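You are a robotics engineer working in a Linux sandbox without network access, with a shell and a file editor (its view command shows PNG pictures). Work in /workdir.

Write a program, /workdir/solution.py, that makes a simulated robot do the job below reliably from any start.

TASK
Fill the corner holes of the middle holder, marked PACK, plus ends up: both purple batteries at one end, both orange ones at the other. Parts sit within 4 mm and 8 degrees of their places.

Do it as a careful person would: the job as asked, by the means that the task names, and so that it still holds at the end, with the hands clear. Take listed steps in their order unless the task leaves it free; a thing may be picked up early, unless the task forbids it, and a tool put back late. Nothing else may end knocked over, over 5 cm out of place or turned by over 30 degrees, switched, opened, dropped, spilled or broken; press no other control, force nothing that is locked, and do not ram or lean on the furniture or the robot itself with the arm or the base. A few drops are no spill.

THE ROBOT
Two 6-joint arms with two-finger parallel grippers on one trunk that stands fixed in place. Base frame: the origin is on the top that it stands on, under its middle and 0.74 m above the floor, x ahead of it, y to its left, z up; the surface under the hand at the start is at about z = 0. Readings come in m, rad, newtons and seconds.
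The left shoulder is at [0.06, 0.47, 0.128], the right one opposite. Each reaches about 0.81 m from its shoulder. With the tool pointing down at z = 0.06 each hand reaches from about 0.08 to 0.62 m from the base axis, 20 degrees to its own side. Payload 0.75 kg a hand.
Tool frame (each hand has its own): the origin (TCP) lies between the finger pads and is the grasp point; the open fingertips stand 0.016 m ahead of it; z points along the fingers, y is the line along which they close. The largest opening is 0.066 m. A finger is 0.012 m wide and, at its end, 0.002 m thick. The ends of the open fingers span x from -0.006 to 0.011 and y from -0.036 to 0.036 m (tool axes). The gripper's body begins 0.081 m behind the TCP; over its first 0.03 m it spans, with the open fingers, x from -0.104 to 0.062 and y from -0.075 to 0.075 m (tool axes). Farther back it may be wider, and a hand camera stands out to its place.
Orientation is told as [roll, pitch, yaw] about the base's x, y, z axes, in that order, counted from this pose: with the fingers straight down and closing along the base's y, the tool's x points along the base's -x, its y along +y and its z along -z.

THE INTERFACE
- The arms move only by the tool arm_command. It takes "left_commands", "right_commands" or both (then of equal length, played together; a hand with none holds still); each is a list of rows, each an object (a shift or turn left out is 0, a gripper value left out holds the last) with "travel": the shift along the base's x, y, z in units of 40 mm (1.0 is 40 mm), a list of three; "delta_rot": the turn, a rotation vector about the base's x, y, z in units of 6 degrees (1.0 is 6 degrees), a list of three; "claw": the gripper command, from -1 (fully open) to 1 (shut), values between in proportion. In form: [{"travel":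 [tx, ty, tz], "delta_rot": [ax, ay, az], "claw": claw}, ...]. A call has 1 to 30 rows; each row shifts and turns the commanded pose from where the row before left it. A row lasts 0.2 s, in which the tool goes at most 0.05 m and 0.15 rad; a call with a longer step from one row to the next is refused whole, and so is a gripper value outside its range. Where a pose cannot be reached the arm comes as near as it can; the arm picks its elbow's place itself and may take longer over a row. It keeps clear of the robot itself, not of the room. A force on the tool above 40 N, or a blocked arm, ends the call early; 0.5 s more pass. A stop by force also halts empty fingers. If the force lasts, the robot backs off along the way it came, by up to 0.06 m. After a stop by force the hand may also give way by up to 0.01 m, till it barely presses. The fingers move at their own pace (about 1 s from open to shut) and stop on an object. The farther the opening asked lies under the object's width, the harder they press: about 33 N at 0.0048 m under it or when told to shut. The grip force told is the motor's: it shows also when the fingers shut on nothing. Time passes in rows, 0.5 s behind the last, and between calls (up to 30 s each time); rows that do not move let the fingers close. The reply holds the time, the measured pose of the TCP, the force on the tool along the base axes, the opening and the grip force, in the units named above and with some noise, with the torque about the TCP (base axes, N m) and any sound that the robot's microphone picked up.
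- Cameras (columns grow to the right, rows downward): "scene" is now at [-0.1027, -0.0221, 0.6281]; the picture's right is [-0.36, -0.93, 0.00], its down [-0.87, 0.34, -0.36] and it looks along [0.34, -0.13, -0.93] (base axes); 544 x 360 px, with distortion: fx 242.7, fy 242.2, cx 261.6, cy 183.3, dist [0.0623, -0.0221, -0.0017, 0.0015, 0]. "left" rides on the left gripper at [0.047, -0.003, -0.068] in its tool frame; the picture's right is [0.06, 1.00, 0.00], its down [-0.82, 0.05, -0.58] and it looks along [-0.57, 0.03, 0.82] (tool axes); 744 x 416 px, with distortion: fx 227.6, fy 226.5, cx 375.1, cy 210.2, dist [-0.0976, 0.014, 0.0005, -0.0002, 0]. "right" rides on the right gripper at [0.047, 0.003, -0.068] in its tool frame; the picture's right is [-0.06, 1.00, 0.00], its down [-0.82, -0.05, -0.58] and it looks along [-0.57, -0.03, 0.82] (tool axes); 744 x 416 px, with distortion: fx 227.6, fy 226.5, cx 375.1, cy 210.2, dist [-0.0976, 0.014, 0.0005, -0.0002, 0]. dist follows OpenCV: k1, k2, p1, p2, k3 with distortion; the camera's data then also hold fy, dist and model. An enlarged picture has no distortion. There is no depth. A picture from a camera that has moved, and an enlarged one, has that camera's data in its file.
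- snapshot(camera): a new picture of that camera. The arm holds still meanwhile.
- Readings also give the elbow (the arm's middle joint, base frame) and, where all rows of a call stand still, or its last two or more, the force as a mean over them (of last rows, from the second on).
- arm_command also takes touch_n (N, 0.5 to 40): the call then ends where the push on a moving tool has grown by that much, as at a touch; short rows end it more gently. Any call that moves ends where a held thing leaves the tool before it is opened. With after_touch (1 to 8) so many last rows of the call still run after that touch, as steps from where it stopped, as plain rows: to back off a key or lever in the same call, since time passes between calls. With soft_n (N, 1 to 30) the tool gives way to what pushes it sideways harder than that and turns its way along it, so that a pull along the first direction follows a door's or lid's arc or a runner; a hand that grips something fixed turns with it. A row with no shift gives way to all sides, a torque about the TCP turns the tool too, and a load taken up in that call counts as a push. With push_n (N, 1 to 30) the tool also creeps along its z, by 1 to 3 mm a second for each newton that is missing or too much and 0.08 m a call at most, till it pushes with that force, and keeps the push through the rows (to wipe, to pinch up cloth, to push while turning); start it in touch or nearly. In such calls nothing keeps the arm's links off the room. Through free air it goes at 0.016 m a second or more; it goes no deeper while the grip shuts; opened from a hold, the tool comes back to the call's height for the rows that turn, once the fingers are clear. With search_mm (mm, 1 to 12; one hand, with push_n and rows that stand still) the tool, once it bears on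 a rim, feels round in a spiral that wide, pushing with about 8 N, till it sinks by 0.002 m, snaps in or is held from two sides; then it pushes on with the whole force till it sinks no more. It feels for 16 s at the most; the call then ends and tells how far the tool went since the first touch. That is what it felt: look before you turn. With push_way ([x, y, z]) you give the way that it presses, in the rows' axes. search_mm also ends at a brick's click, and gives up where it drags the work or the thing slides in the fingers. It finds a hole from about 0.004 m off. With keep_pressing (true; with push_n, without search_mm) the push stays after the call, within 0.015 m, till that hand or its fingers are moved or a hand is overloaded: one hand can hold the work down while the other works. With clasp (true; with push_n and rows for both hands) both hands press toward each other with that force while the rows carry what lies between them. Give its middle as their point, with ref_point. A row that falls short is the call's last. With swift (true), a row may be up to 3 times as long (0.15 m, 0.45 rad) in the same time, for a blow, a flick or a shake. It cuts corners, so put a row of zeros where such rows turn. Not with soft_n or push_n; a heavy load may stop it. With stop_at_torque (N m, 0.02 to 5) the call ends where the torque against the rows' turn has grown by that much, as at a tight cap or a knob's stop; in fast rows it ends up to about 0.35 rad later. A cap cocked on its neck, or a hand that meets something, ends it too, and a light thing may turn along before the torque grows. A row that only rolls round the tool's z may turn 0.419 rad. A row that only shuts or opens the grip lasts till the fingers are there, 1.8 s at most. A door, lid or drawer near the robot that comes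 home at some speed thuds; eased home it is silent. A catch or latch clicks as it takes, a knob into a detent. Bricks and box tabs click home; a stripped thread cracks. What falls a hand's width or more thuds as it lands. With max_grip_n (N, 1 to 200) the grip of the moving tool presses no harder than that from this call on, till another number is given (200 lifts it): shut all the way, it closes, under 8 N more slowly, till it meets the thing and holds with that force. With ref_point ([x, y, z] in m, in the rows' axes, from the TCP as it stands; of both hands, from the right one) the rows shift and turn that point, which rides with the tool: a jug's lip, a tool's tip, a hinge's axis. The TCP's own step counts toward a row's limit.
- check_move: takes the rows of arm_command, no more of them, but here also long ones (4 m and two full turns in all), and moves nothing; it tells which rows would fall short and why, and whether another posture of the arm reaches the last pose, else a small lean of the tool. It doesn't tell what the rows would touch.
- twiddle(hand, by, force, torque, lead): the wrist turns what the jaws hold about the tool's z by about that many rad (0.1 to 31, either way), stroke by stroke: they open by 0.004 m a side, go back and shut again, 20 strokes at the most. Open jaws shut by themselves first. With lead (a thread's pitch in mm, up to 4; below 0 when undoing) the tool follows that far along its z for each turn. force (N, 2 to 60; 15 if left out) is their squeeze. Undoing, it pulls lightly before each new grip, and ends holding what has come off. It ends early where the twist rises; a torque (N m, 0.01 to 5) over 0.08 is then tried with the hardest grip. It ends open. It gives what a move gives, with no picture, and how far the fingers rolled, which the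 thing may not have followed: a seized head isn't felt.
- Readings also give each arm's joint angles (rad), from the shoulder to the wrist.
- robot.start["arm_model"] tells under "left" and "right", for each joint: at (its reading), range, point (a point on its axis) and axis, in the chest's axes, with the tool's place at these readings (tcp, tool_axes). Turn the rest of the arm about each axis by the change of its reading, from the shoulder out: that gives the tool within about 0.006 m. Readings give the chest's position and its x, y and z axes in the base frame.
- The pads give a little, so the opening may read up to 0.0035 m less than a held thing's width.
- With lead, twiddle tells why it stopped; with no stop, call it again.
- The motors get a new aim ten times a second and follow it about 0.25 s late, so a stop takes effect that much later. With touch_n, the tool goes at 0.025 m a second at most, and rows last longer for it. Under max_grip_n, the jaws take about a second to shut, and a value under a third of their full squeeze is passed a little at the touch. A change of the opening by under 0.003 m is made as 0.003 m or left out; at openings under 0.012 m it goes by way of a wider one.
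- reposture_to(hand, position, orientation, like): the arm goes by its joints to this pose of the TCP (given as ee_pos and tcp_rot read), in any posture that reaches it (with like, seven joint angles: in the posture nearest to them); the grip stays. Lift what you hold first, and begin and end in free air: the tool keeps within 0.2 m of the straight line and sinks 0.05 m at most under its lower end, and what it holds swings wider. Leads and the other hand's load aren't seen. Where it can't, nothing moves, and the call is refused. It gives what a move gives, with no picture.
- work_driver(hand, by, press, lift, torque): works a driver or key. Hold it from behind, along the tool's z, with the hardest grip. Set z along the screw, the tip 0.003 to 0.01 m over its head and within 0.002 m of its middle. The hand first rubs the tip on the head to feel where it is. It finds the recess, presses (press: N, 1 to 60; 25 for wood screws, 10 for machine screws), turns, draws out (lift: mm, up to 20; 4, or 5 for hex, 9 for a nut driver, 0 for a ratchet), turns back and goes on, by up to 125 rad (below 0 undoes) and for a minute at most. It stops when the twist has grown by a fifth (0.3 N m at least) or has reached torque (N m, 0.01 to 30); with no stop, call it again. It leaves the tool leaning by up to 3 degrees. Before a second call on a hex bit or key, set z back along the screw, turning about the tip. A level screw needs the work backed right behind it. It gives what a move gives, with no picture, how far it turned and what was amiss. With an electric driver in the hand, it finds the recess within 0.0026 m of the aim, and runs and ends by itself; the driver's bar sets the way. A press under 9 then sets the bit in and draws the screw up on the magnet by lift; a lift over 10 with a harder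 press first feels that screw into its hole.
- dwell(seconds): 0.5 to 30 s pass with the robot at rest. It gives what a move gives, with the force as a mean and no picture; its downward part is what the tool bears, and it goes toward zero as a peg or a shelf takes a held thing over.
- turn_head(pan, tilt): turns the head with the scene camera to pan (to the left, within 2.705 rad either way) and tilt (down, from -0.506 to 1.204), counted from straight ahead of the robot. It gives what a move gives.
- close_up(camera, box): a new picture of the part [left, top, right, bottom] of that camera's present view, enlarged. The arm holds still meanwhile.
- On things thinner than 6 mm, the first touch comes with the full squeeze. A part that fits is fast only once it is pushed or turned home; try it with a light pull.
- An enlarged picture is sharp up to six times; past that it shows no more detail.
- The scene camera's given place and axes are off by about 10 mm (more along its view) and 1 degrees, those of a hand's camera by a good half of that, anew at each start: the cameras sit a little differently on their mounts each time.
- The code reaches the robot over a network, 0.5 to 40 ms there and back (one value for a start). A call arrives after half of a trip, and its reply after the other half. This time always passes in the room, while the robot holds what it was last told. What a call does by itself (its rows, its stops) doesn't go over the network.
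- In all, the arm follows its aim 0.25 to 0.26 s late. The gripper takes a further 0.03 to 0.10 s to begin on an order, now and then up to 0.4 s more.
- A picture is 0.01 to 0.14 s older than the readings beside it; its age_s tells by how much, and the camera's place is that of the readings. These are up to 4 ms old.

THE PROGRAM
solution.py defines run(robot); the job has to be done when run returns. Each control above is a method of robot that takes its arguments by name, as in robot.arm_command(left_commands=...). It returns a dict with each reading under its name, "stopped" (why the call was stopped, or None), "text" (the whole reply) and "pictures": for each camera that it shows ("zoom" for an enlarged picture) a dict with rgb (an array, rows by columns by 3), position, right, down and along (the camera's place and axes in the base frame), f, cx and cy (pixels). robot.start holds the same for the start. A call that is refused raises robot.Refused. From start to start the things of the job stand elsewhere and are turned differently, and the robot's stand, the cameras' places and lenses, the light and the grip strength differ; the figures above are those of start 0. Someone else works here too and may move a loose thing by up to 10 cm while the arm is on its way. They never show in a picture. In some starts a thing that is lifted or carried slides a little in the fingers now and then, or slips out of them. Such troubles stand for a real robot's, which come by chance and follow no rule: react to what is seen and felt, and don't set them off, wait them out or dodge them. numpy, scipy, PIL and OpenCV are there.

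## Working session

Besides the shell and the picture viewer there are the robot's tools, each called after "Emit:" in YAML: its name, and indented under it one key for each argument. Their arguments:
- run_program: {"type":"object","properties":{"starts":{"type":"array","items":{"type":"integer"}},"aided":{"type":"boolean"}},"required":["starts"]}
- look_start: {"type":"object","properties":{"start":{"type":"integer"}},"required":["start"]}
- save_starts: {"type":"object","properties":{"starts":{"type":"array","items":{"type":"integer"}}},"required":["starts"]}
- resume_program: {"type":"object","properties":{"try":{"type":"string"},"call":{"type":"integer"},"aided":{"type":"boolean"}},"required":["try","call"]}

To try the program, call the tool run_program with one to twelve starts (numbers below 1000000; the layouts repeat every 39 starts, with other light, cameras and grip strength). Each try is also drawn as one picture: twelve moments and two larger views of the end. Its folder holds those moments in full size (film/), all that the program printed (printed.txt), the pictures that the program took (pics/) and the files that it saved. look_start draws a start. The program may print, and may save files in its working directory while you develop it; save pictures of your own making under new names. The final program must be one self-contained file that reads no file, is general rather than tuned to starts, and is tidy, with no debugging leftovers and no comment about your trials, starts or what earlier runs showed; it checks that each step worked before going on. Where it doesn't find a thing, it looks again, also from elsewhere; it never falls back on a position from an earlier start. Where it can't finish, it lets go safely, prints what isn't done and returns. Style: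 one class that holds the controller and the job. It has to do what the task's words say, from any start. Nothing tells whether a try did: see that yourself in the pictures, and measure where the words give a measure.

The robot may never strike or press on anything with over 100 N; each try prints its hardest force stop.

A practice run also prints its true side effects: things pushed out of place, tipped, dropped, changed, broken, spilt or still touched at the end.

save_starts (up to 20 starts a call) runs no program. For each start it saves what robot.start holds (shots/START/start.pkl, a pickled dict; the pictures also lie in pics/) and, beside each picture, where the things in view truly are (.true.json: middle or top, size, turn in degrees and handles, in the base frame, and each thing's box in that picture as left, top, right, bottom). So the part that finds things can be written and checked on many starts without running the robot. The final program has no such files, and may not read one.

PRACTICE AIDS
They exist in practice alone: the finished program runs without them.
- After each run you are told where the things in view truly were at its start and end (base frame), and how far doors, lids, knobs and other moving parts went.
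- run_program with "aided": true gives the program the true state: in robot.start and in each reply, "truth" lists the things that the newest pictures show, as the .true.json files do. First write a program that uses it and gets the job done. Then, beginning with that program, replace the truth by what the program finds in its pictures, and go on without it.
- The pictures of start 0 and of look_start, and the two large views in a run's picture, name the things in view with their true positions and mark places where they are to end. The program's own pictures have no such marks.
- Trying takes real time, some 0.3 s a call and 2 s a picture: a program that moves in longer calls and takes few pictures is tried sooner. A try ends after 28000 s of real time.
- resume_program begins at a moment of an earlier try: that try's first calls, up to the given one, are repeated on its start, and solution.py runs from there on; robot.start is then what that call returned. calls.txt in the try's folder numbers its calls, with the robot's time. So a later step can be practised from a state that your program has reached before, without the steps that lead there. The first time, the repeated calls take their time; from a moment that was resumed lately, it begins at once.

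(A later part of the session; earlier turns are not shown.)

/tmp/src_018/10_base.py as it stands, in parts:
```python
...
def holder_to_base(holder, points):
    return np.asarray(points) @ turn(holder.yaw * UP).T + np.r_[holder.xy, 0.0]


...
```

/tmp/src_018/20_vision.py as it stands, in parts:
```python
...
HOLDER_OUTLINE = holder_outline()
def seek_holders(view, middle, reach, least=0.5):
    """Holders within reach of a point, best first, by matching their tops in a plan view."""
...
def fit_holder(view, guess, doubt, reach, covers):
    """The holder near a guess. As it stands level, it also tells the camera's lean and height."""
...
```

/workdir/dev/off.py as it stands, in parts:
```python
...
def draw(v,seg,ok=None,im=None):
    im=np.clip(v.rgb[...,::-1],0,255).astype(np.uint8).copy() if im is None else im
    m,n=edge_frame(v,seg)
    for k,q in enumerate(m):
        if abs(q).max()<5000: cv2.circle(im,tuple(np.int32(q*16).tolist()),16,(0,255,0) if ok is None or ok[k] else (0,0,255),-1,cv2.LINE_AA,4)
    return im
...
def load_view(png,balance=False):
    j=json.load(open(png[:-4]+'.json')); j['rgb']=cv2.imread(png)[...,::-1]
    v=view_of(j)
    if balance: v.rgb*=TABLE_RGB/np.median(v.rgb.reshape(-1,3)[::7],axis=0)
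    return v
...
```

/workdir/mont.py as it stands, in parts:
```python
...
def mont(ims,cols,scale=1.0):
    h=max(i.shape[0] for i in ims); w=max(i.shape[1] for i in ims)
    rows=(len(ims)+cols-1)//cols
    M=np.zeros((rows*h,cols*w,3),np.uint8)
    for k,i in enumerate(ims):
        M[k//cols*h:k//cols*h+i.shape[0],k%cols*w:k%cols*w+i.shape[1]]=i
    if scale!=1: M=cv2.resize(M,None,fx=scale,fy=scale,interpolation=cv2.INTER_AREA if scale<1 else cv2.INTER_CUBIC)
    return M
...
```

Emit:
run_program:
  starts: [1017,2035,3050,4065,5082,6098,7113,8128,9143,10158]

```text
start 1017: the program ran to its end; ended at 185 s after 221 calls; force stops 0; side effects: none; picture: runs/020_start1017/film.png
truly, at the start (base frame, m): purple battery middle [0.111, -0.068, 0.056], turned -70.0 degrees; purple battery middle [0.181, -0.036, 0.025], turned -151.0 degrees; orange battery middle [0.058, 0.13, 0.025], turned 99.0 degrees; orange battery middle [0.248, 0.055, 0.025], turned 149.0 degrees; pack holder middle [0.11, -0.05, 0.015], turned -90.0 degrees; small stock bin middle [0.5, 0.23, 0.035], turned -93.0 degrees; lithium rack middle [0.11, 0.21, 0.015], turned -90.0 degrees; alkaline rack middle [0.11, -0.31, 0.015], turned -90.0 degrees; small stock bin middle [0.5, 0.37, 0.035], turned -88.0 degrees
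truly, at the end (base frame, m): purple battery middle [0.128, -0.078, 0.028], turned -74.0 degrees; purple battery middle [0.097, -0.079, 0.028], turned -154.0 degrees; orange battery middle [0.096, -0.019, 0.028], turned 73.0 degrees; orange battery middle [0.126, -0.018, 0.028], turned 152.0 degrees; small stock bin middle [0.5, 0.37, 0.035], turned -88.0 degrees; alkaline rack middle [0.11, -0.31, 0.015], turned -90.0 degrees; small stock bin middle [0.5, 0.23, 0.035], turned -93.0 degrees; lithium rack middle [0.11, 0.21, 0.015], turned -90.0 degrees
Done: all four corner holes of PACK hold their batteries, plus ends up.
++++ {}

start 2035: the program ran to its end; ended at 186 s after 215 calls; force stops 0; side effects: none; picture: runs/020_start2035/film.png
truly, at the start (base frame, m): purple battery middle [0.111, -0.018, 0.056], turned -70.0 degrees; purple battery middle [0.196, -0.105, 0.025], turned -155.0 degrees; orange battery middle [0.014, 0.237, 0.025], turned -115.0 degrees; orange battery middle [0.182, 0.159, 0.025], turned -113.0 degrees; pack holder middle [0.11, 0.0, 0.015], turned -90.0 degrees; small stock bin middle [0.5, 0.28, 0.035], turned -93.0 degrees; small stock bin middle [0.5, 0.42, 0.035], turned -88.0 degrees; lithium rack middle [0.11, 0.26, 0.015], turned -90.0 degrees; alkaline rack middle [0.11, -0.26, 0.015], turned -90.0 degrees
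truly, at the end (base frame, m): purple battery middle [0.122, -0.03, 0.028], turned -63.0 degrees; purple battery middle [0.092, -0.032, 0.028], turned -151.0 degrees; orange battery middle [0.089, 0.027, 0.028], turned -113.0 degrees; orange battery middle [0.119, 0.029, 0.028], turned -114.0 degrees; small stock bin middle [0.5, 0.42, 0.035], turned -88.0 degrees; small stock bin middle [0.5, 0.28, 0.035], turned -93.0 degrees; lithium rack middle [0.11, 0.26, 0.015], turned -90.0 degrees; alkaline rack middle [0.11, -0.26, 0.015], turned -90.0 degrees
Done: all four corner holes of PACK hold their batteries, plus ends up.
++++ {}

start 3050: the program ran to its end; ended at 179 s after 211 calls; force stops 0; side effects: none; picture: runs/020_start3050/film.png
truly, at the start (base frame, m): purple battery middle [0.111, 0.032, 0.056], turned -70.0 degrees; purple battery middle [0.029, -0.269, 0.025], turned 46.0 degrees; orange battery middle [0.037, 0.13, 0.025], turned -106.0 degrees; orange battery middle [0.208, 0.134, 0.025], turned -142.0 degrees; small stock bin middle [0.5, 0.33, 0.035], turned -93.0 degrees; pack holder middle [0.11, 0.05, 0.015], turned -90.0 degrees; lithium rack middle [0.11, 0.31, 0.015], turned -90.0 degrees; alkaline rack middle [0.11, -0.21, 0.015], turned -90.0 degrees; small stock bin middle [0.5, 0.47, 0.035], turned -88.0 degrees
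truly, at the end (base frame, m): purple battery middle [0.129, 0.022, 0.028], turned -65.0 degrees; purple battery middle [0.099, 0.021, 0.028], turned 45.0 degrees; orange battery middle [0.098, 0.081, 0.028], turned -102.0 degrees; orange battery middle [0.129, 0.081, 0.028], turned -135.0 degrees; small stock bin middle [0.5, 0.47, 0.035], turned -88.0 degrees; small stock bin middle [0.5, 0.33, 0.035], turned -93.0 degrees; lithium rack middle [0.11, 0.31, 0.015], turned -90.0 degrees; alkaline rack middle [0.11, -0.21, 0.015], turned -90.0 degrees
Done: all four corner holes of PACK hold their batteries, plus ends up.
++++ {}

start 4065: the program ran to its end; ended at 177 s after 215 calls; force stops 0; side effects: none; picture: runs/020_start4065/film.png
truly, at the start (base frame, m): purple battery middle [0.111, 0.032, 0.056], turned -70.0 degrees; purple battery middle [0.189, -0.18, 0.025], turned 122.0 degrees; orange battery middle [0.104, 0.213, 0.025], turned -50.0 degrees; orange battery middle [0.008, 0.234, 0.025], turned -7.0 degrees; small stock bin middle [0.5, 0.47, 0.035], turned -88.0 degrees; small stock bin middle [0.5, 0.33, 0.035], turned -93.0 degrees; lithium rack middle [0.11, 0.31, 0.015], turned -90.0 degrees; alkaline rack middle [0.11, -0.21, 0.015], turned -90.0 degrees
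truly, at the end (base frame, m): purple battery middle [0.119, 0.021, 0.028], turned -69.0 degrees; purple battery middle [0.089, 0.021, 0.028], turned 120.0 degrees; orange battery middle [0.117, 0.082, 0.028], turned -47.0 degrees; orange battery middle [0.088, 0.081, 0.028], turned -8.0 degrees; small stock bin middle [0.5, 0.47, 0.035], turned -88.0 degrees; small stock bin middle [0.5, 0.33, 0.035], turned -93.0 degrees; lithium rack middle [0.11, 0.31, 0.015], turned -90.0 degrees; alkaline rack middle [0.11, -0.21, 0.015], turned -90.0 degrees
Done: all four corner holes of PACK hold their batteries, plus ends up.
++++ {}

start 5082: the program ran to its end; ended at 179 s after 215 calls; force stops 0; side effects: none; picture: runs/020_start5082/film.png
truly, at the start (base frame, m): purple battery middle [0.111, -0.068, 0.056], turned -70.0 degrees; purple battery middle [0.245, -0.188, 0.025], turned 167.0 degrees; orange battery middle [0.003, 0.164, 0.025], turned -20.0 degrees; orange battery middle [0.238, 0.024, 0.025], turned 159.0 degrees; small stock bin middle [0.5, 0.23, 0.035], turned -93.0 degrees; lithium rack middle [0.11, 0.21, 0.015], turned -90.0 degrees; pack holder middle [0.11, -0.05, 0.015], turned -90.0 degrees; alkaline rack middle [0.11, -0.31, 0.015], turned -90.0 degrees; small stock bin middle [0.5, 0.37, 0.035], turned -88.0 degrees
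truly, at the end (base frame, m): purple battery middle [0.121, -0.077, 0.028], turned -66.0 degrees; purple battery middle [0.092, -0.076, 0.028], turned 168.0 degrees; orange battery middle [0.092, -0.017, 0.028], turned -14.0 degrees; orange battery middle [0.122, -0.017, 0.028], turned 173.0 degrees; small stock bin middle [0.5, 0.37, 0.035], turned -88.0 degrees; alkaline rack middle [0.11, -0.31, 0.015], turned -90.0 degrees; small stock bin middle [0.5, 0.23, 0.035], turned -93.0 degrees; lithium rack middle [0.11, 0.21, 0.015], turned -90.0 degrees
Done: all four corner holes of PACK hold their batteries, plus ends up.
++++ {}

start 6098: the program ran to its end; ended at 187 s after 221 calls; force stops 0; side effects: none; picture: runs/020_start6098/film.png
truly, at the start (base frame, m): purple battery middle [0.111, -0.068, 0.056], turned -70.0 degrees; purple battery middle [0.219, -0.055, 0.025], turned 54.0 degrees; orange battery middle [0.243, 0.164, 0.025], turned 23.0 degrees; orange battery middle [0.021, 0.199, 0.025], turned -85.0 degrees; small stock bin middle [0.5, 0.23, 0.035], turned -93.0 degrees; pack holder middle [0.11, -0.05, 0.015], turned -90.0 degrees; small stock bin middle [0.5, 0.37, 0.035], turned -88.0 degrees; lithium rack middle [0.11, 0.21, 0.015], turned -90.0 degrees; alkaline rack middle [0.11, -0.31, 0.015], turned -90.0 degrees
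truly, at the end (base frame, m): purple battery middle [0.126, -0.082, 0.028], turned -66.0 degrees; purple battery middle [0.096, -0.084, 0.028], turned 56.0 degrees; orange battery middle [0.121, -0.022, 0.028], turned 30.0 degrees; orange battery middle [0.092, -0.024, 0.028], turned -80.0 degrees; small stock bin middle [0.5, 0.37, 0.035], turned -88.0 degrees; small stock bin middle [0.5, 0.23, 0.035], turned -93.0 degrees; alkaline rack middle [0.11, -0.31, 0.015], turned -90.0 degrees; lithium rack middle [0.11, 0.21, 0.015], turned -90.0 degrees
Done: all four corner holes of PACK hold their batteries, plus ends up.
++++ {}

start 7113: the program ran to its end; ended at 189 s after 219 calls; force stops 0; side effects: none; picture: runs/020_start7113/film.png
truly, at the start (base frame, m): purple battery middle [0.111, 0.032, 0.056], turned -70.0 degrees; purple battery middle [0.188, -0.225, 0.025], turned -176.0 degrees; orange battery middle [0.211, 0.325, 0.025], turned -142.0 degrees; orange battery middle [0.182, 0.068, 0.025], turned -110.0 degrees; pack holder middle [0.11, 0.05, 0.015], turned -90.0 degrees; alkaline rack middle [0.11, -0.21, 0.015], turned -90.0 degrees; small stock bin middle [0.5, 0.33, 0.035], turned -93.0 degrees; lithium rack middle [0.11, 0.31, 0.015], turned -90.0 degrees; small stock bin middle [0.5, 0.47, 0.035], turned -88.0 degrees
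truly, at the end (base frame, m): purple battery middle [0.119, 0.019, 0.028], turned -66.0 degrees; purple battery middle [0.089, 0.02, 0.028], turned -173.0 degrees; orange battery middle [0.119, 0.08, 0.028], turned -134.0 degrees; orange battery middle [0.089, 0.08, 0.028], turned -110.0 degrees; small stock bin middle [0.5, 0.47, 0.035], turned -88.0 degrees; small stock bin middle [0.5, 0.33, 0.035], turned -93.0 degrees; lithium rack middle [0.11, 0.31, 0.015], turned -90.0 degrees; alkaline rack middle [0.11, -0.21, 0.015], turned -90.0 degrees
Done: all four corner holes of PACK hold their batteries, plus ends up.
++++ {}

start 8128: the program ran to its end; ended at 195 s after 225 calls; force stops 0; side effects: none; picture: runs/020_start8128/film.png
truly, at the start (base frame, m): purple battery middle [0.111, -0.018, 0.056], turned -70.0 degrees; purple battery middle [0.03, -0.231, 0.025], turned -93.0 degrees; orange battery middle [0.213, 0.216, 0.025], turned -130.0 degrees; orange battery middle [0.033, 0.218, 0.025], turned 6.0 degrees; pack holder middle [0.11, 0.0, 0.015], turned -90.0 degrees; lithium rack middle [0.11, 0.26, 0.015], turned -90.0 degrees; alkaline rack middle [0.11, -0.26, 0.015], turned -90.0 degrees; small stock bin middle [0.5, 0.28, 0.035], turned -93.0 degrees; small stock bin middle [0.5, 0.42, 0.035], turned -88.0 degrees
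truly, at the end (base frame, m): purple battery middle [0.115, -0.03, 0.028], turned -63.0 degrees; purple battery middle [0.084, -0.03, 0.028], turned -93.0 degrees; orange battery middle [0.114, 0.03, 0.028], turned -132.0 degrees; orange battery middle [0.084, 0.03, 0.028], turned 6.0 degrees; small stock bin middle [0.5, 0.42, 0.035], turned -88.0 degrees; small stock bin middle [0.5, 0.28, 0.035], turned -93.0 degrees; lithium rack middle [0.11, 0.26, 0.015], turned -90.0 degrees; alkaline rack middle [0.11, -0.26, 0.015], turned -90.0 degrees
Done: all four corner holes of PACK hold their batteries, plus ends up.
++++ {}

start 9143: the program ran to its end; ended at 410 s after 479 calls; force stops 0; side effects: none; picture: runs/020_start9143/film.png
truly, at the start (base frame, m): purple battery middle [0.111, -0.068, 0.056], turned -70.0 degrees; purple battery middle [0.042, -0.257, 0.025], turned 81.0 degrees; orange battery middle [0.283, 0.269, 0.025], turned 122.0 degrees; orange battery middle [0.109, 0.071, 0.025], turned -161.0 degrees; small stock bin middle [0.5, 0.23, 0.035], turned -93.0 degrees; lithium rack middle [0.11, 0.21, 0.015], turned -90.0 degrees; pack holder middle [0.11, -0.05, 0.015], turned -90.0 degrees; alkaline rack middle [0.11, -0.31, 0.015], turned -90.0 degrees; small stock bin middle [0.5, 0.37, 0.035], turned -88.0 degrees
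truly, at the end (base frame, m): purple battery middle [0.144, -0.016, 0.028], turned -84.0 degrees; purple battery middle [0.114, -0.013, 0.028], turned 68.0 degrees; orange battery middle [0.139, -0.075, 0.028], turned 76.0 degrees; orange battery middle [0.109, -0.073, 0.028], turned -128.0 degrees; small stock bin middle [0.5, 0.37, 0.035], turned -88.0 degrees; alkaline rack middle [0.11, -0.31, 0.015], turned -90.0 degrees; small stock bin middle [0.5, 0.23, 0.035], turned -93.0 degrees; lithium rack middle [0.11, 0.21, 0.015], turned -90.0 degrees
Done: all four corner holes of PACK hold their batteries, plus ends up.
+++!D!D++++ {'the battery has shifted too far in the fingers': 2}

start 10158: the program ran to its end; ended at 207 s after 233 calls; force stops 0; side effects: none; picture: runs/020_start10158/film.png
truly, at the start (base frame, m): purple battery middle [0.111, -0.068, 0.056], turned -70.0 degrees; purple battery middle [0.143, -0.201, 0.025], turned 111.0 degrees; orange battery middle [-0.001, 0.308, 0.025], turned -27.0 degrees; orange battery middle [0.183, 0.131, 0.025], turned -12.0 degrees; small stock bin middle [0.5, 0.23, 0.035], turned -93.0 degrees; small stock bin middle [0.5, 0.37, 0.035], turned -88.0 degrees; pack holder middle [0.11, -0.05, 0.015], turned -90.0 degrees; lithium rack middle [0.11, 0.21, 0.015], turned -90.0 degrees; alkaline rack middle [0.11, -0.31, 0.015], turned -90.0 degrees
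truly, at the end (base frame, m): purple battery middle [0.131, -0.08, 0.028], turned -69.0 degrees; purple battery middle [0.101, -0.08, 0.028], turned 110.0 degrees; orange battery middle [0.132, -0.019, 0.028], turned -45.0 degrees; orange battery middle [0.102, -0.02, 0.028], turned -8.0 degrees; small stock bin middle [0.5, 0.37, 0.035], turned -88.0 degrees; alkaline rack middle [0.11, -0.31, 0.015], turned -90.0 degrees; small stock bin middle [0.5, 0.23, 0.035], turned -93.0 degrees; lithium rack middle [0.11, 0.21, 0.015], turned -90.0 degrees
Done: all four corner holes of PACK hold their batteries, plus ends up.
++++ {}
```

```bash
cd /workdir && python3 dev/scan.py '020*' | cut -c1-260
```

```text
020_start10158 Fz 8 ['slid [-0.9 -2.4] #23', 'slid [0.4 4.1] #41', 'slid [0.  5.2] #56']
020_start1017 Fz 8 []
020_start2035 Fz 10 []
020_start3050 Fz 9 []
020_start4065 Fz 8 []
020_start5082 Fz 9 []
020_start6098 Fz 7 []
020_start7113 Fz 8 []
020_start8128 Fz 8 []
020_start9143 Fz 24 ['slid [-3.1 -5.4] #53', 'slid [-6.2 -9.2] #54', 'batteries moved #57[array([138., -80.]), array([107., -80.]), array([119.,  70.]), array([137., -20.])]', 'holder moved 17 #57', 'slid [-0.4 -9.4] #65', 'batteries moved #99[array([118., -71
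```

```bash
cd /workdir && R=runs/020_start9143; sed -n '/survey #4[0-9]/,/survey #7/p' $R/log.txt | sed -E 's/\[\(\[.*\), \(\[/[/' | cut -c1-215 | head -44; grep survey $R/log.txt | cut -c1-290
```

```text
== t 140 survey #45 [120.5, -51.0], 90)] ['pSh [138.2 -80.4  28.2] 0.70', 'pSh [106.6 -80.2  28.2] 0.67', 'oS [119.   70.   25.2] 0.92', 'oSh [136.7 -20.5  28.2] 0.81'] 190 {0, 1, 4}
inspect left oS [119.   70.   25.2] 0.92
  found #46 oS [106.4  65.8  25.2] 1.00 lean [ 1.2 -2.7  0. ] dz 0.2 ['pSh [138.2 -80.4  28.2] 0.70', 'pSh [106.6 -80.2  28.2] 0.67', 'oSh [130.  -26.5  28.2] 0.86']
  grip (0, 0, 0.0, 0.032, 44)
  sight #47 oS [104.9  66.8  25.2] 0.95 in tool [ 0.9  2.1 67.8] lean [ 1.3 -2.   0. ] dz -2.0
  sight #48 oS [104.7  66.9  25.2] 0.97 in tool [ 1.5 -0.2 50.2] lean [ 1.3 -1.8  0. ] dz -2.5
  sight #49 oS [105.   67.1  25.2] 0.89 in tool [-0.3 -0.8 23. ] lean [ 1.4 -1.8  0. ] dz -2.2
  held #50 True [-0.4 -0.2 47.4] [-0.1  0.1] 0.86 0.0128
  pack #51 [103.9 -55.7] -86.1 0.83 lean [ 2.4 -1.9  0. ] dz -3.5
    line_up #52 foot [-4.9  2.8 24.6] ax [15.   0.2] H [107.7 -55.6] -85.3 0.96 held [-0.4 -0.2 47.4] -0.1 0.86 F [-5.6 -0.2  6.3]
    line_up #53 foot [-4.4  1.8 24. ] ax [15.6  5.9] H [108.3 -56.1] -85.2 0.97 held [-3.5  0.7 42. ] 5.7 0.86 F [ 0.7  2.2 20.7]
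    line_up #54 foot [-2.7  2.2 23.7] ax [16.5 14.4] H [109.3 -56.6] -85.1 0.98 held [-9.7  0.  32.8] 20.5 0.87 F [ 5.7  3.5 19.9]
SETBACK the battery has shifted too far in the fingers #55 ['attempt', 'one_round', 'bring', 'insert', 'thread', 'thread', 'line_up']
  set_down [300.  60.]
  held #56 True [-10.    0.1  33.2] [20.6 -0.6] 0.85 0.0128
== t 194 survey #57 [135.5, -43.5], -96)] ['pSh [147.9 -75.2  28.2] 0.74', 'pSh [117.7 -71.2  28.2] 0.73', 'oL [319.8  63.2   7.1] 0.87', 'oSh [154.3 -15.5  28.2] 0.86'] 190 {0, 1, 4}
inspect right oSh [154.3 -15.5  28.2] 0.86
  found #58 oSh [144.5 -13.6  28.3] 0.83 lean [-1.5 -0.7 -0. ] dz 3.5 ['oL [319.8  63.2   7.1] 0.87', 'pSh [107.2 -71.3  28.2] 0.78', 'pSh [137.8 -75.   28.2] 0.75']
  grip (0, 0, 0.0, 0.032, 5)
  sight #59 oSh [144.7 -13.1  28.3] 0.88 in tool [ 1.  -1.9 67. ] lean [-1.4 -1.6 -0. ] dz -0.1
  sight #60 oSh [144.5 -12.7  28.3] 0.91 in tool [ 0.9 -0.5 52.5] lean [-1.  -1.4 -0. ] dz -0.3
  sight #61 oSh [144.5 -12.3  28.3] 0.86 in tool [ 0.2  1.4 21.7] lean [-1.3 -1.6 -0. ] dz -0.1
  held #62 True [-0.3  0.4 46.5] [ 0.4 -0.7] 0.8 0.0128
  pack #63 [125.7 -43.1] -96.9 0.87 lean [-0.8 -1.1 -0. ] dz -1.1
    line_up #64 foot [-0.6 -0.8 23.5] ax [15.  -0.2] H [127.  -41.8] -96.8 0.93 held [-0.3  0.4 46.5] 0.4 0.80 F [-3.4 -0.6  7.4]
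    line_up #65 foot [-0.6 -1.  23.6] ax [16.1 -1.3] H [128.  -38.3] -96.8 0.95 held [-0.7 -0.  37.1] 1.5 0.84 F [ 2.8 -1.5 23.5]
SETBACK the battery has shifted too far in the fingers #66 ['attempt', 'one_round', 'bring', 'insert', 'thread', 'thread', 'line_up']
  set_down [ 320. -120.]
  held #67 True [-0.9 -0.  36.7] [ 1.8 -0.2] 0.84 0.0128
== t 240 survey #68 [137.0, -40.5], -96)] ['pSh [149.7 -71.7  28.2] 0.77', 'pSh [118.8 -67.8  28.2] 0.72', 'oS [ 330.4 -119.3   25.2] 0.94', 'oL [319.7  63.2   7.1] 0.88'] 190 set()
inspect right pSh [149.7 -71.7  28.2] 0.77
  found #69 pSh [141.2 -68.4  28.3] 0.94 lean [-0.6 -2.2  0. ] dz 1.4 ['oS [ 330.4 -119.3   25.2] 0.94', 'oL [319.7  63.2   7.1] 0.88', 'pSh [110.8 -64.3  28.2] 0.97']
  grip (0, 0, 0.0, 0.032, 5)
  sight #70 pSh [140.3 -68.5  28.3] 0.89 in tool [ 2.  -2.3 67.6] lean [-0.7 -1.7  0. ] dz -0.5
  sight #71 pSh [139.5 -68.7  28.3] 0.93 in tool [ 0.9 -0.2 50.6] lean [-0.8 -1.6  0. ] dz -0.8
  sight #72 pSh [139.8 -68.6  28.3] 0.73 in tool [ 0.2  0.1 22.6] lean [-0.8 -1.7  0. ] dz -0.7
  held #73 True [-0.3 -0.1 47.3] [0.3 0.1] 0.84 0.0128
  pack #74 [127.5 -39.5] -97.3 0.93 lean [-0.9 -1.2  0. ] dz -0.6
    line_up #75 foot [-4.6  0.9 13. ] ax [13.8  0. ] H [127.2 -40.2] -97.2 0.91 held [-0.3 -0.1 47.3] 0.3 0.84 F [-8.6 -0.5 -0.3]
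    line_up #76 foot [-1.4  0.2  6.2] ax [14. -0.] H [127.2 -40. ] -97.3 0.90 held [-0.3 -0.1 47.3] 0.3 0.84 F [-8.3  1.2 -1.1]
    thread #77 foot [-0.7  0.3 -0.1] ax [14.3 -0.1] H [127.2 -40.3] -97.3 0.89 held [-0.3 -0.1 47.3] 0.3 0.84 F [-1.3  0.2  2.1]
    thread #78 foot [-0.6 -0.4 -2.4] ax [14.1 -0.1] H [127.  -40.9] -97.4 0.89 held [-0.3 -0.1 47.3] 0.3 0.84 F [-1.1 -0.2  1.4]
    thread #79 foot [-0.8  0.  -2.5] ax [14.4 -0.1] H [127.1 -39.9] -96.9 0.90 held [-0.3 -0.1 47.3] 0.3 0.84 F [-0.   0.1  3.4]
    thread #80 foot [-0.9 -0.2 -5.2] ax [13.7 -0.2] H [126.4 -42.5] -97.5 0.89 held [-0.3 -0.1 47.3] 0.3 0.84 F [-2.5  0.   1.7]
== t 22 survey #0 [([120.5, 208.5], 90), ([120.5, -310.5], 90), ([120.5, -51.0], 90)] ['pS [  52.5 -256.4   25.2] 0.98', 'pS [120.6 -67.8  55.3] 0.65', 'oS [292.9 268.5  25.2] 0.95', 'oS [118.9  70.   25.2] 0.90'] 190 set()
== t 61 survey #15 [([120.5, 208.5], 90), ([120.5, -310.5], 90), ([122.0, -51.0], 90)] ['pS [  52.5 -256.4   25.2] 0.98', 'pSh [138.6 -80.8  28.2] 0.75', 'oS [292.9 268.6  25.2] 0.94', 'oS [119.   69.9  25.2] 0.91'] 190 {0}
== t 102 survey #30 [([120.5, 208.5], 90), ([120.5, -310.5], 90), ([120.5, -52.5], 90)] ['pSh [137.  -81.5  28.2] 0.72', 'pSh [106.4 -82.3  28.2] 0.65', 'oS [292.9 268.4  25.2] 0.95', 'oS [118.9  69.9  25.2] 0.92'] 191 {0, 1}
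== t 140 survey #45 [([120.5, 208.5], 90), ([120.5, -310.5], 90), ([120.5, -51.0], 90)] ['pSh [138.2 -80.4  28.2] 0.70', 'pSh [106.6 -80.2  28.2] 0.67', 'oS [119.   70.   25.2] 0.92', 'oSh [136.7 -20.5  28.2] 0.81'] 190 {0, 1, 4}
== t 194 survey #57 [([120.5, 208.5], 90), ([120.5, -310.5], 90), ([135.5, -43.5], -96)] ['pSh [147.9 -75.2  28.2] 0.74', 'pSh [117.7 -71.2  28.2] 0.73', 'oL [319.8  63.2   7.1] 0.87', 'oSh [154.3 -15.5  28.2] 0.86'] 190 {0, 1, 4}
== t 240 survey #68 [([120.5, 208.5], 90), ([120.5, -310.5], 90), ([137.0, -40.5], -96)] ['pSh [149.7 -71.7  28.2] 0.77', 'pSh [118.8 -67.8  28.2] 0.72', 'oS [ 330.4 -119.3   25.2] 0.94', 'oL [319.7  63.2   7.1] 0.88'] 190 set()
== t 285 survey #85 [([120.5, 208.5], 90), ([120.5, -310.5], 90), ([135.5, -43.5], -96)] ['pSh [154.2 -14.7  28.2] 0.78', 'pSh [117.8 -70.6  28.2] 0.74', 'oS [ 330.4 -119.3   25.2] 0.93', 'oL [319.8  63.2   7.1] 0.87'] 190 {1}
== t 325 survey #99 [([120.5, 208.5], 90), ([120.5, -310.5], 90), ([135.5, -46.5], -96)] ['pSh [152.8 -17.   28.2] 0.78', 'pSh [122.7 -14.3  28.2] 0.80', 'oS [ 330.4 -119.3   25.2] 0.93', 'oS [309.3  62.2  25.2] 0.97'] 190 {0, 1}
== t 366 survey #117 [([120.5, 208.5], 90), ([120.5, -310.5], 90), ([135.5, -48.0], -96)] ['pSh [153.3 -18.6  28.2] 0.79', 'pSh [123.  -15.9  28.2] 0.77', 'oS [308.5  62.2  25.2] 0.95', 'oSh [147.9 -78.   28.2] 0.89'] 190 {0, 1, 5}
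== t 410 survey #134 [([120.5, 208.5], 90), ([120.5, -310.5], 90), ([135.5, -45.0], -96)] ['pSh [154.8 -16.2  28.2] 0.75', 'pSh [124.5 -13.5  28.2] 0.79', 'oSh [149.6 -75.8  28.2] 0.90', 'oSh [119.  -73.2  28.2] 0.85'] 190 {0, 1, 4, 5}
```

View /workdir/runs/020_start9143/film.png

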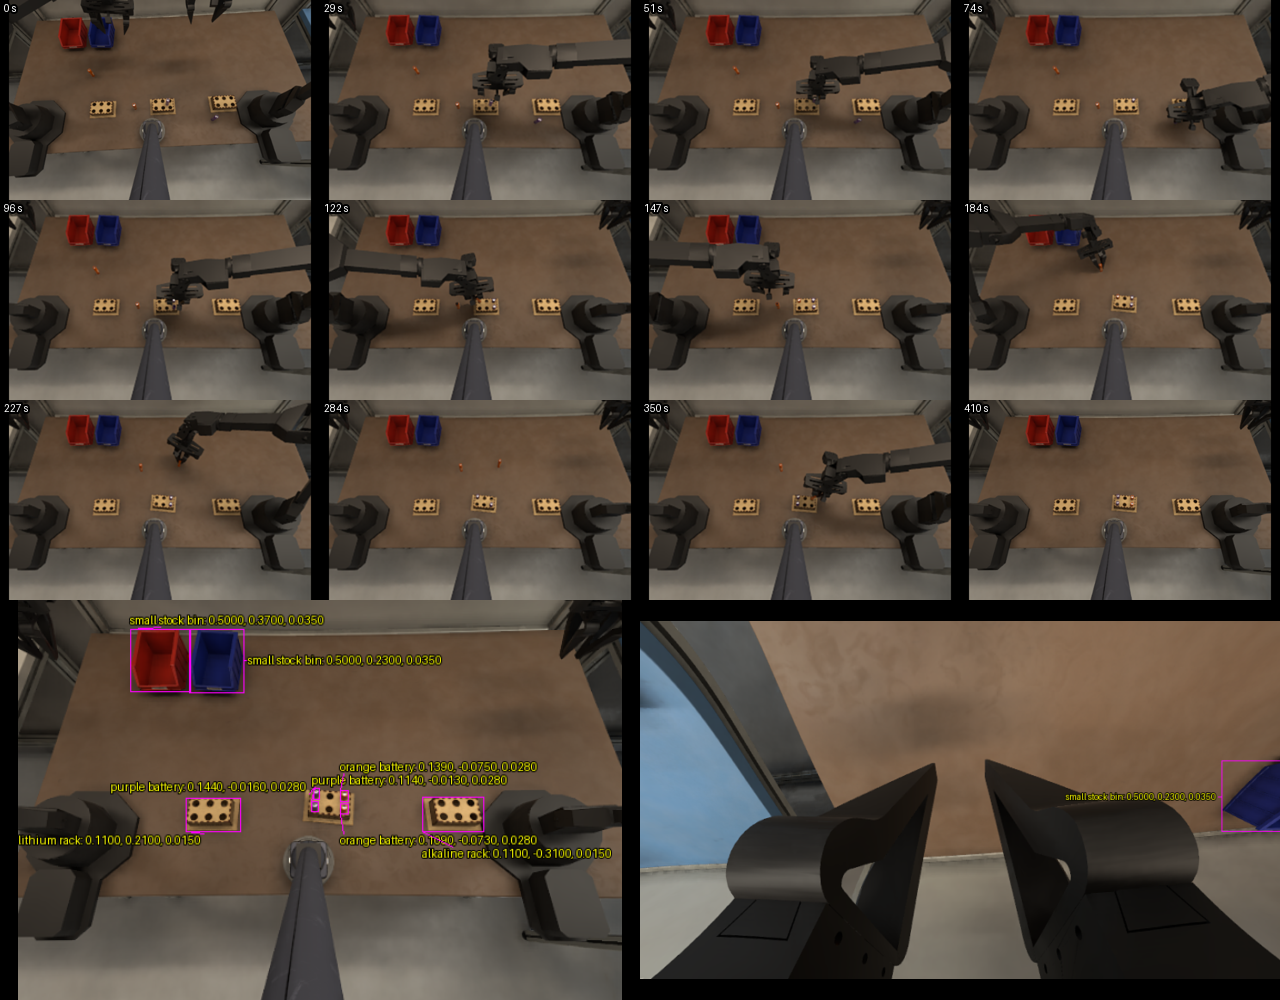

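```bash
cd /workdir && cat > /tmp/t.py <<'E'
exec(open('/workdir/dev/off.py').read())
R='/workdir/runs/020_start9143'
calls=[l.split() for l in open(R+'/calls.txt')]
n=[int(c[0]) for c in calls if c[3]=='close_up' and 141<float(c[1])<152][0]
p=sorted(glob.glob(R+'/pics/*_zoom.png'),key=lambda f:abs(int(f.split('/')[-1][:3])-n-1))[0]
v=load_view(p,True); ims=[]
for h in seek_holders(v,np.array([.119,.07,0]),0.11,0.45):
    f=fit_holder(v,h,(0.07,0.01),0.004,[]); print(n,p[-14:],h.xy,np.degrees(h.yaw),h.score,'fit',f.score)
    ims.append(draw(v,holder_to_base(h,HOLDER_OUTLINE)))
cv2.imwrite('/tmp/m.png',mont(ims or [draw(v,HOLDER_OUTLINE[:1])],2,0.8))
E
python3 /tmp/t.py
```

```text
171 s/172_zoom.png [ 0.1  -0.03] 96.00000000000001 0.5532925 fit 0.35
```

View /tmp/m.png

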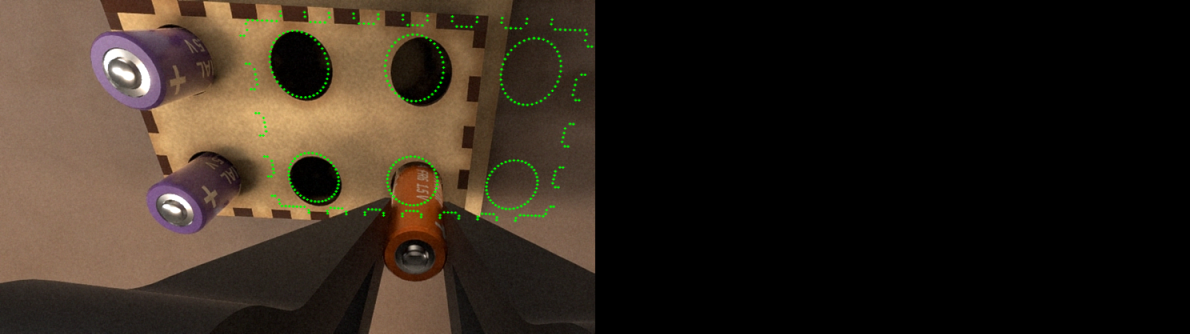

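```bash
cd /workdir && wc -l src/*.py dev/*.py && cat build.sh
```

```text
    79 src/10_base.py
   487 src/20_vision.py
   109 src/25_arm.py
   286 src/30_control.py
   490 src/40_job.py
     4 src/90_run.py
    63 dev/devlog.py
    19 dev/e1.py
    25 dev/e10.py
    21 dev/e2.py
    18 dev/e3.py
    19 dev/e4.py
    47 dev/e5.py
    18 dev/e6.py
     8 dev/e7.py
    10 dev/e8.py
    13 dev/e9.py
     5 dev/ed.py
    42 dev/geo1.py
    19 dev/geo2.py
     2 dev/job.py
    23 dev/kin.py
    28 dev/off.py
    46 dev/rig.py
    31 dev/scan.py
    28 dev/t1.py
    36 dev/t10.py
    24 dev/t2.py
     9 dev/t3.py
    17 dev/t4.py
    15 dev/t5.py
    12 dev/t6.py
    13 dev/t7.py
    33 dev/t8.py
    13 dev/t9.py
    16 dev/x1.py
    33 dev/xlib.py
  2161 total
#!/bin/bash
cd /workdir
if [ -n "$1" ]; then cat $(ls src/*.py | grep -v 90_) dev/devlog.py "$@" > solution.py; else cat src/*.py > solution.py; fi
python3 -m py_compile solution.py && wc -l solution.py
```

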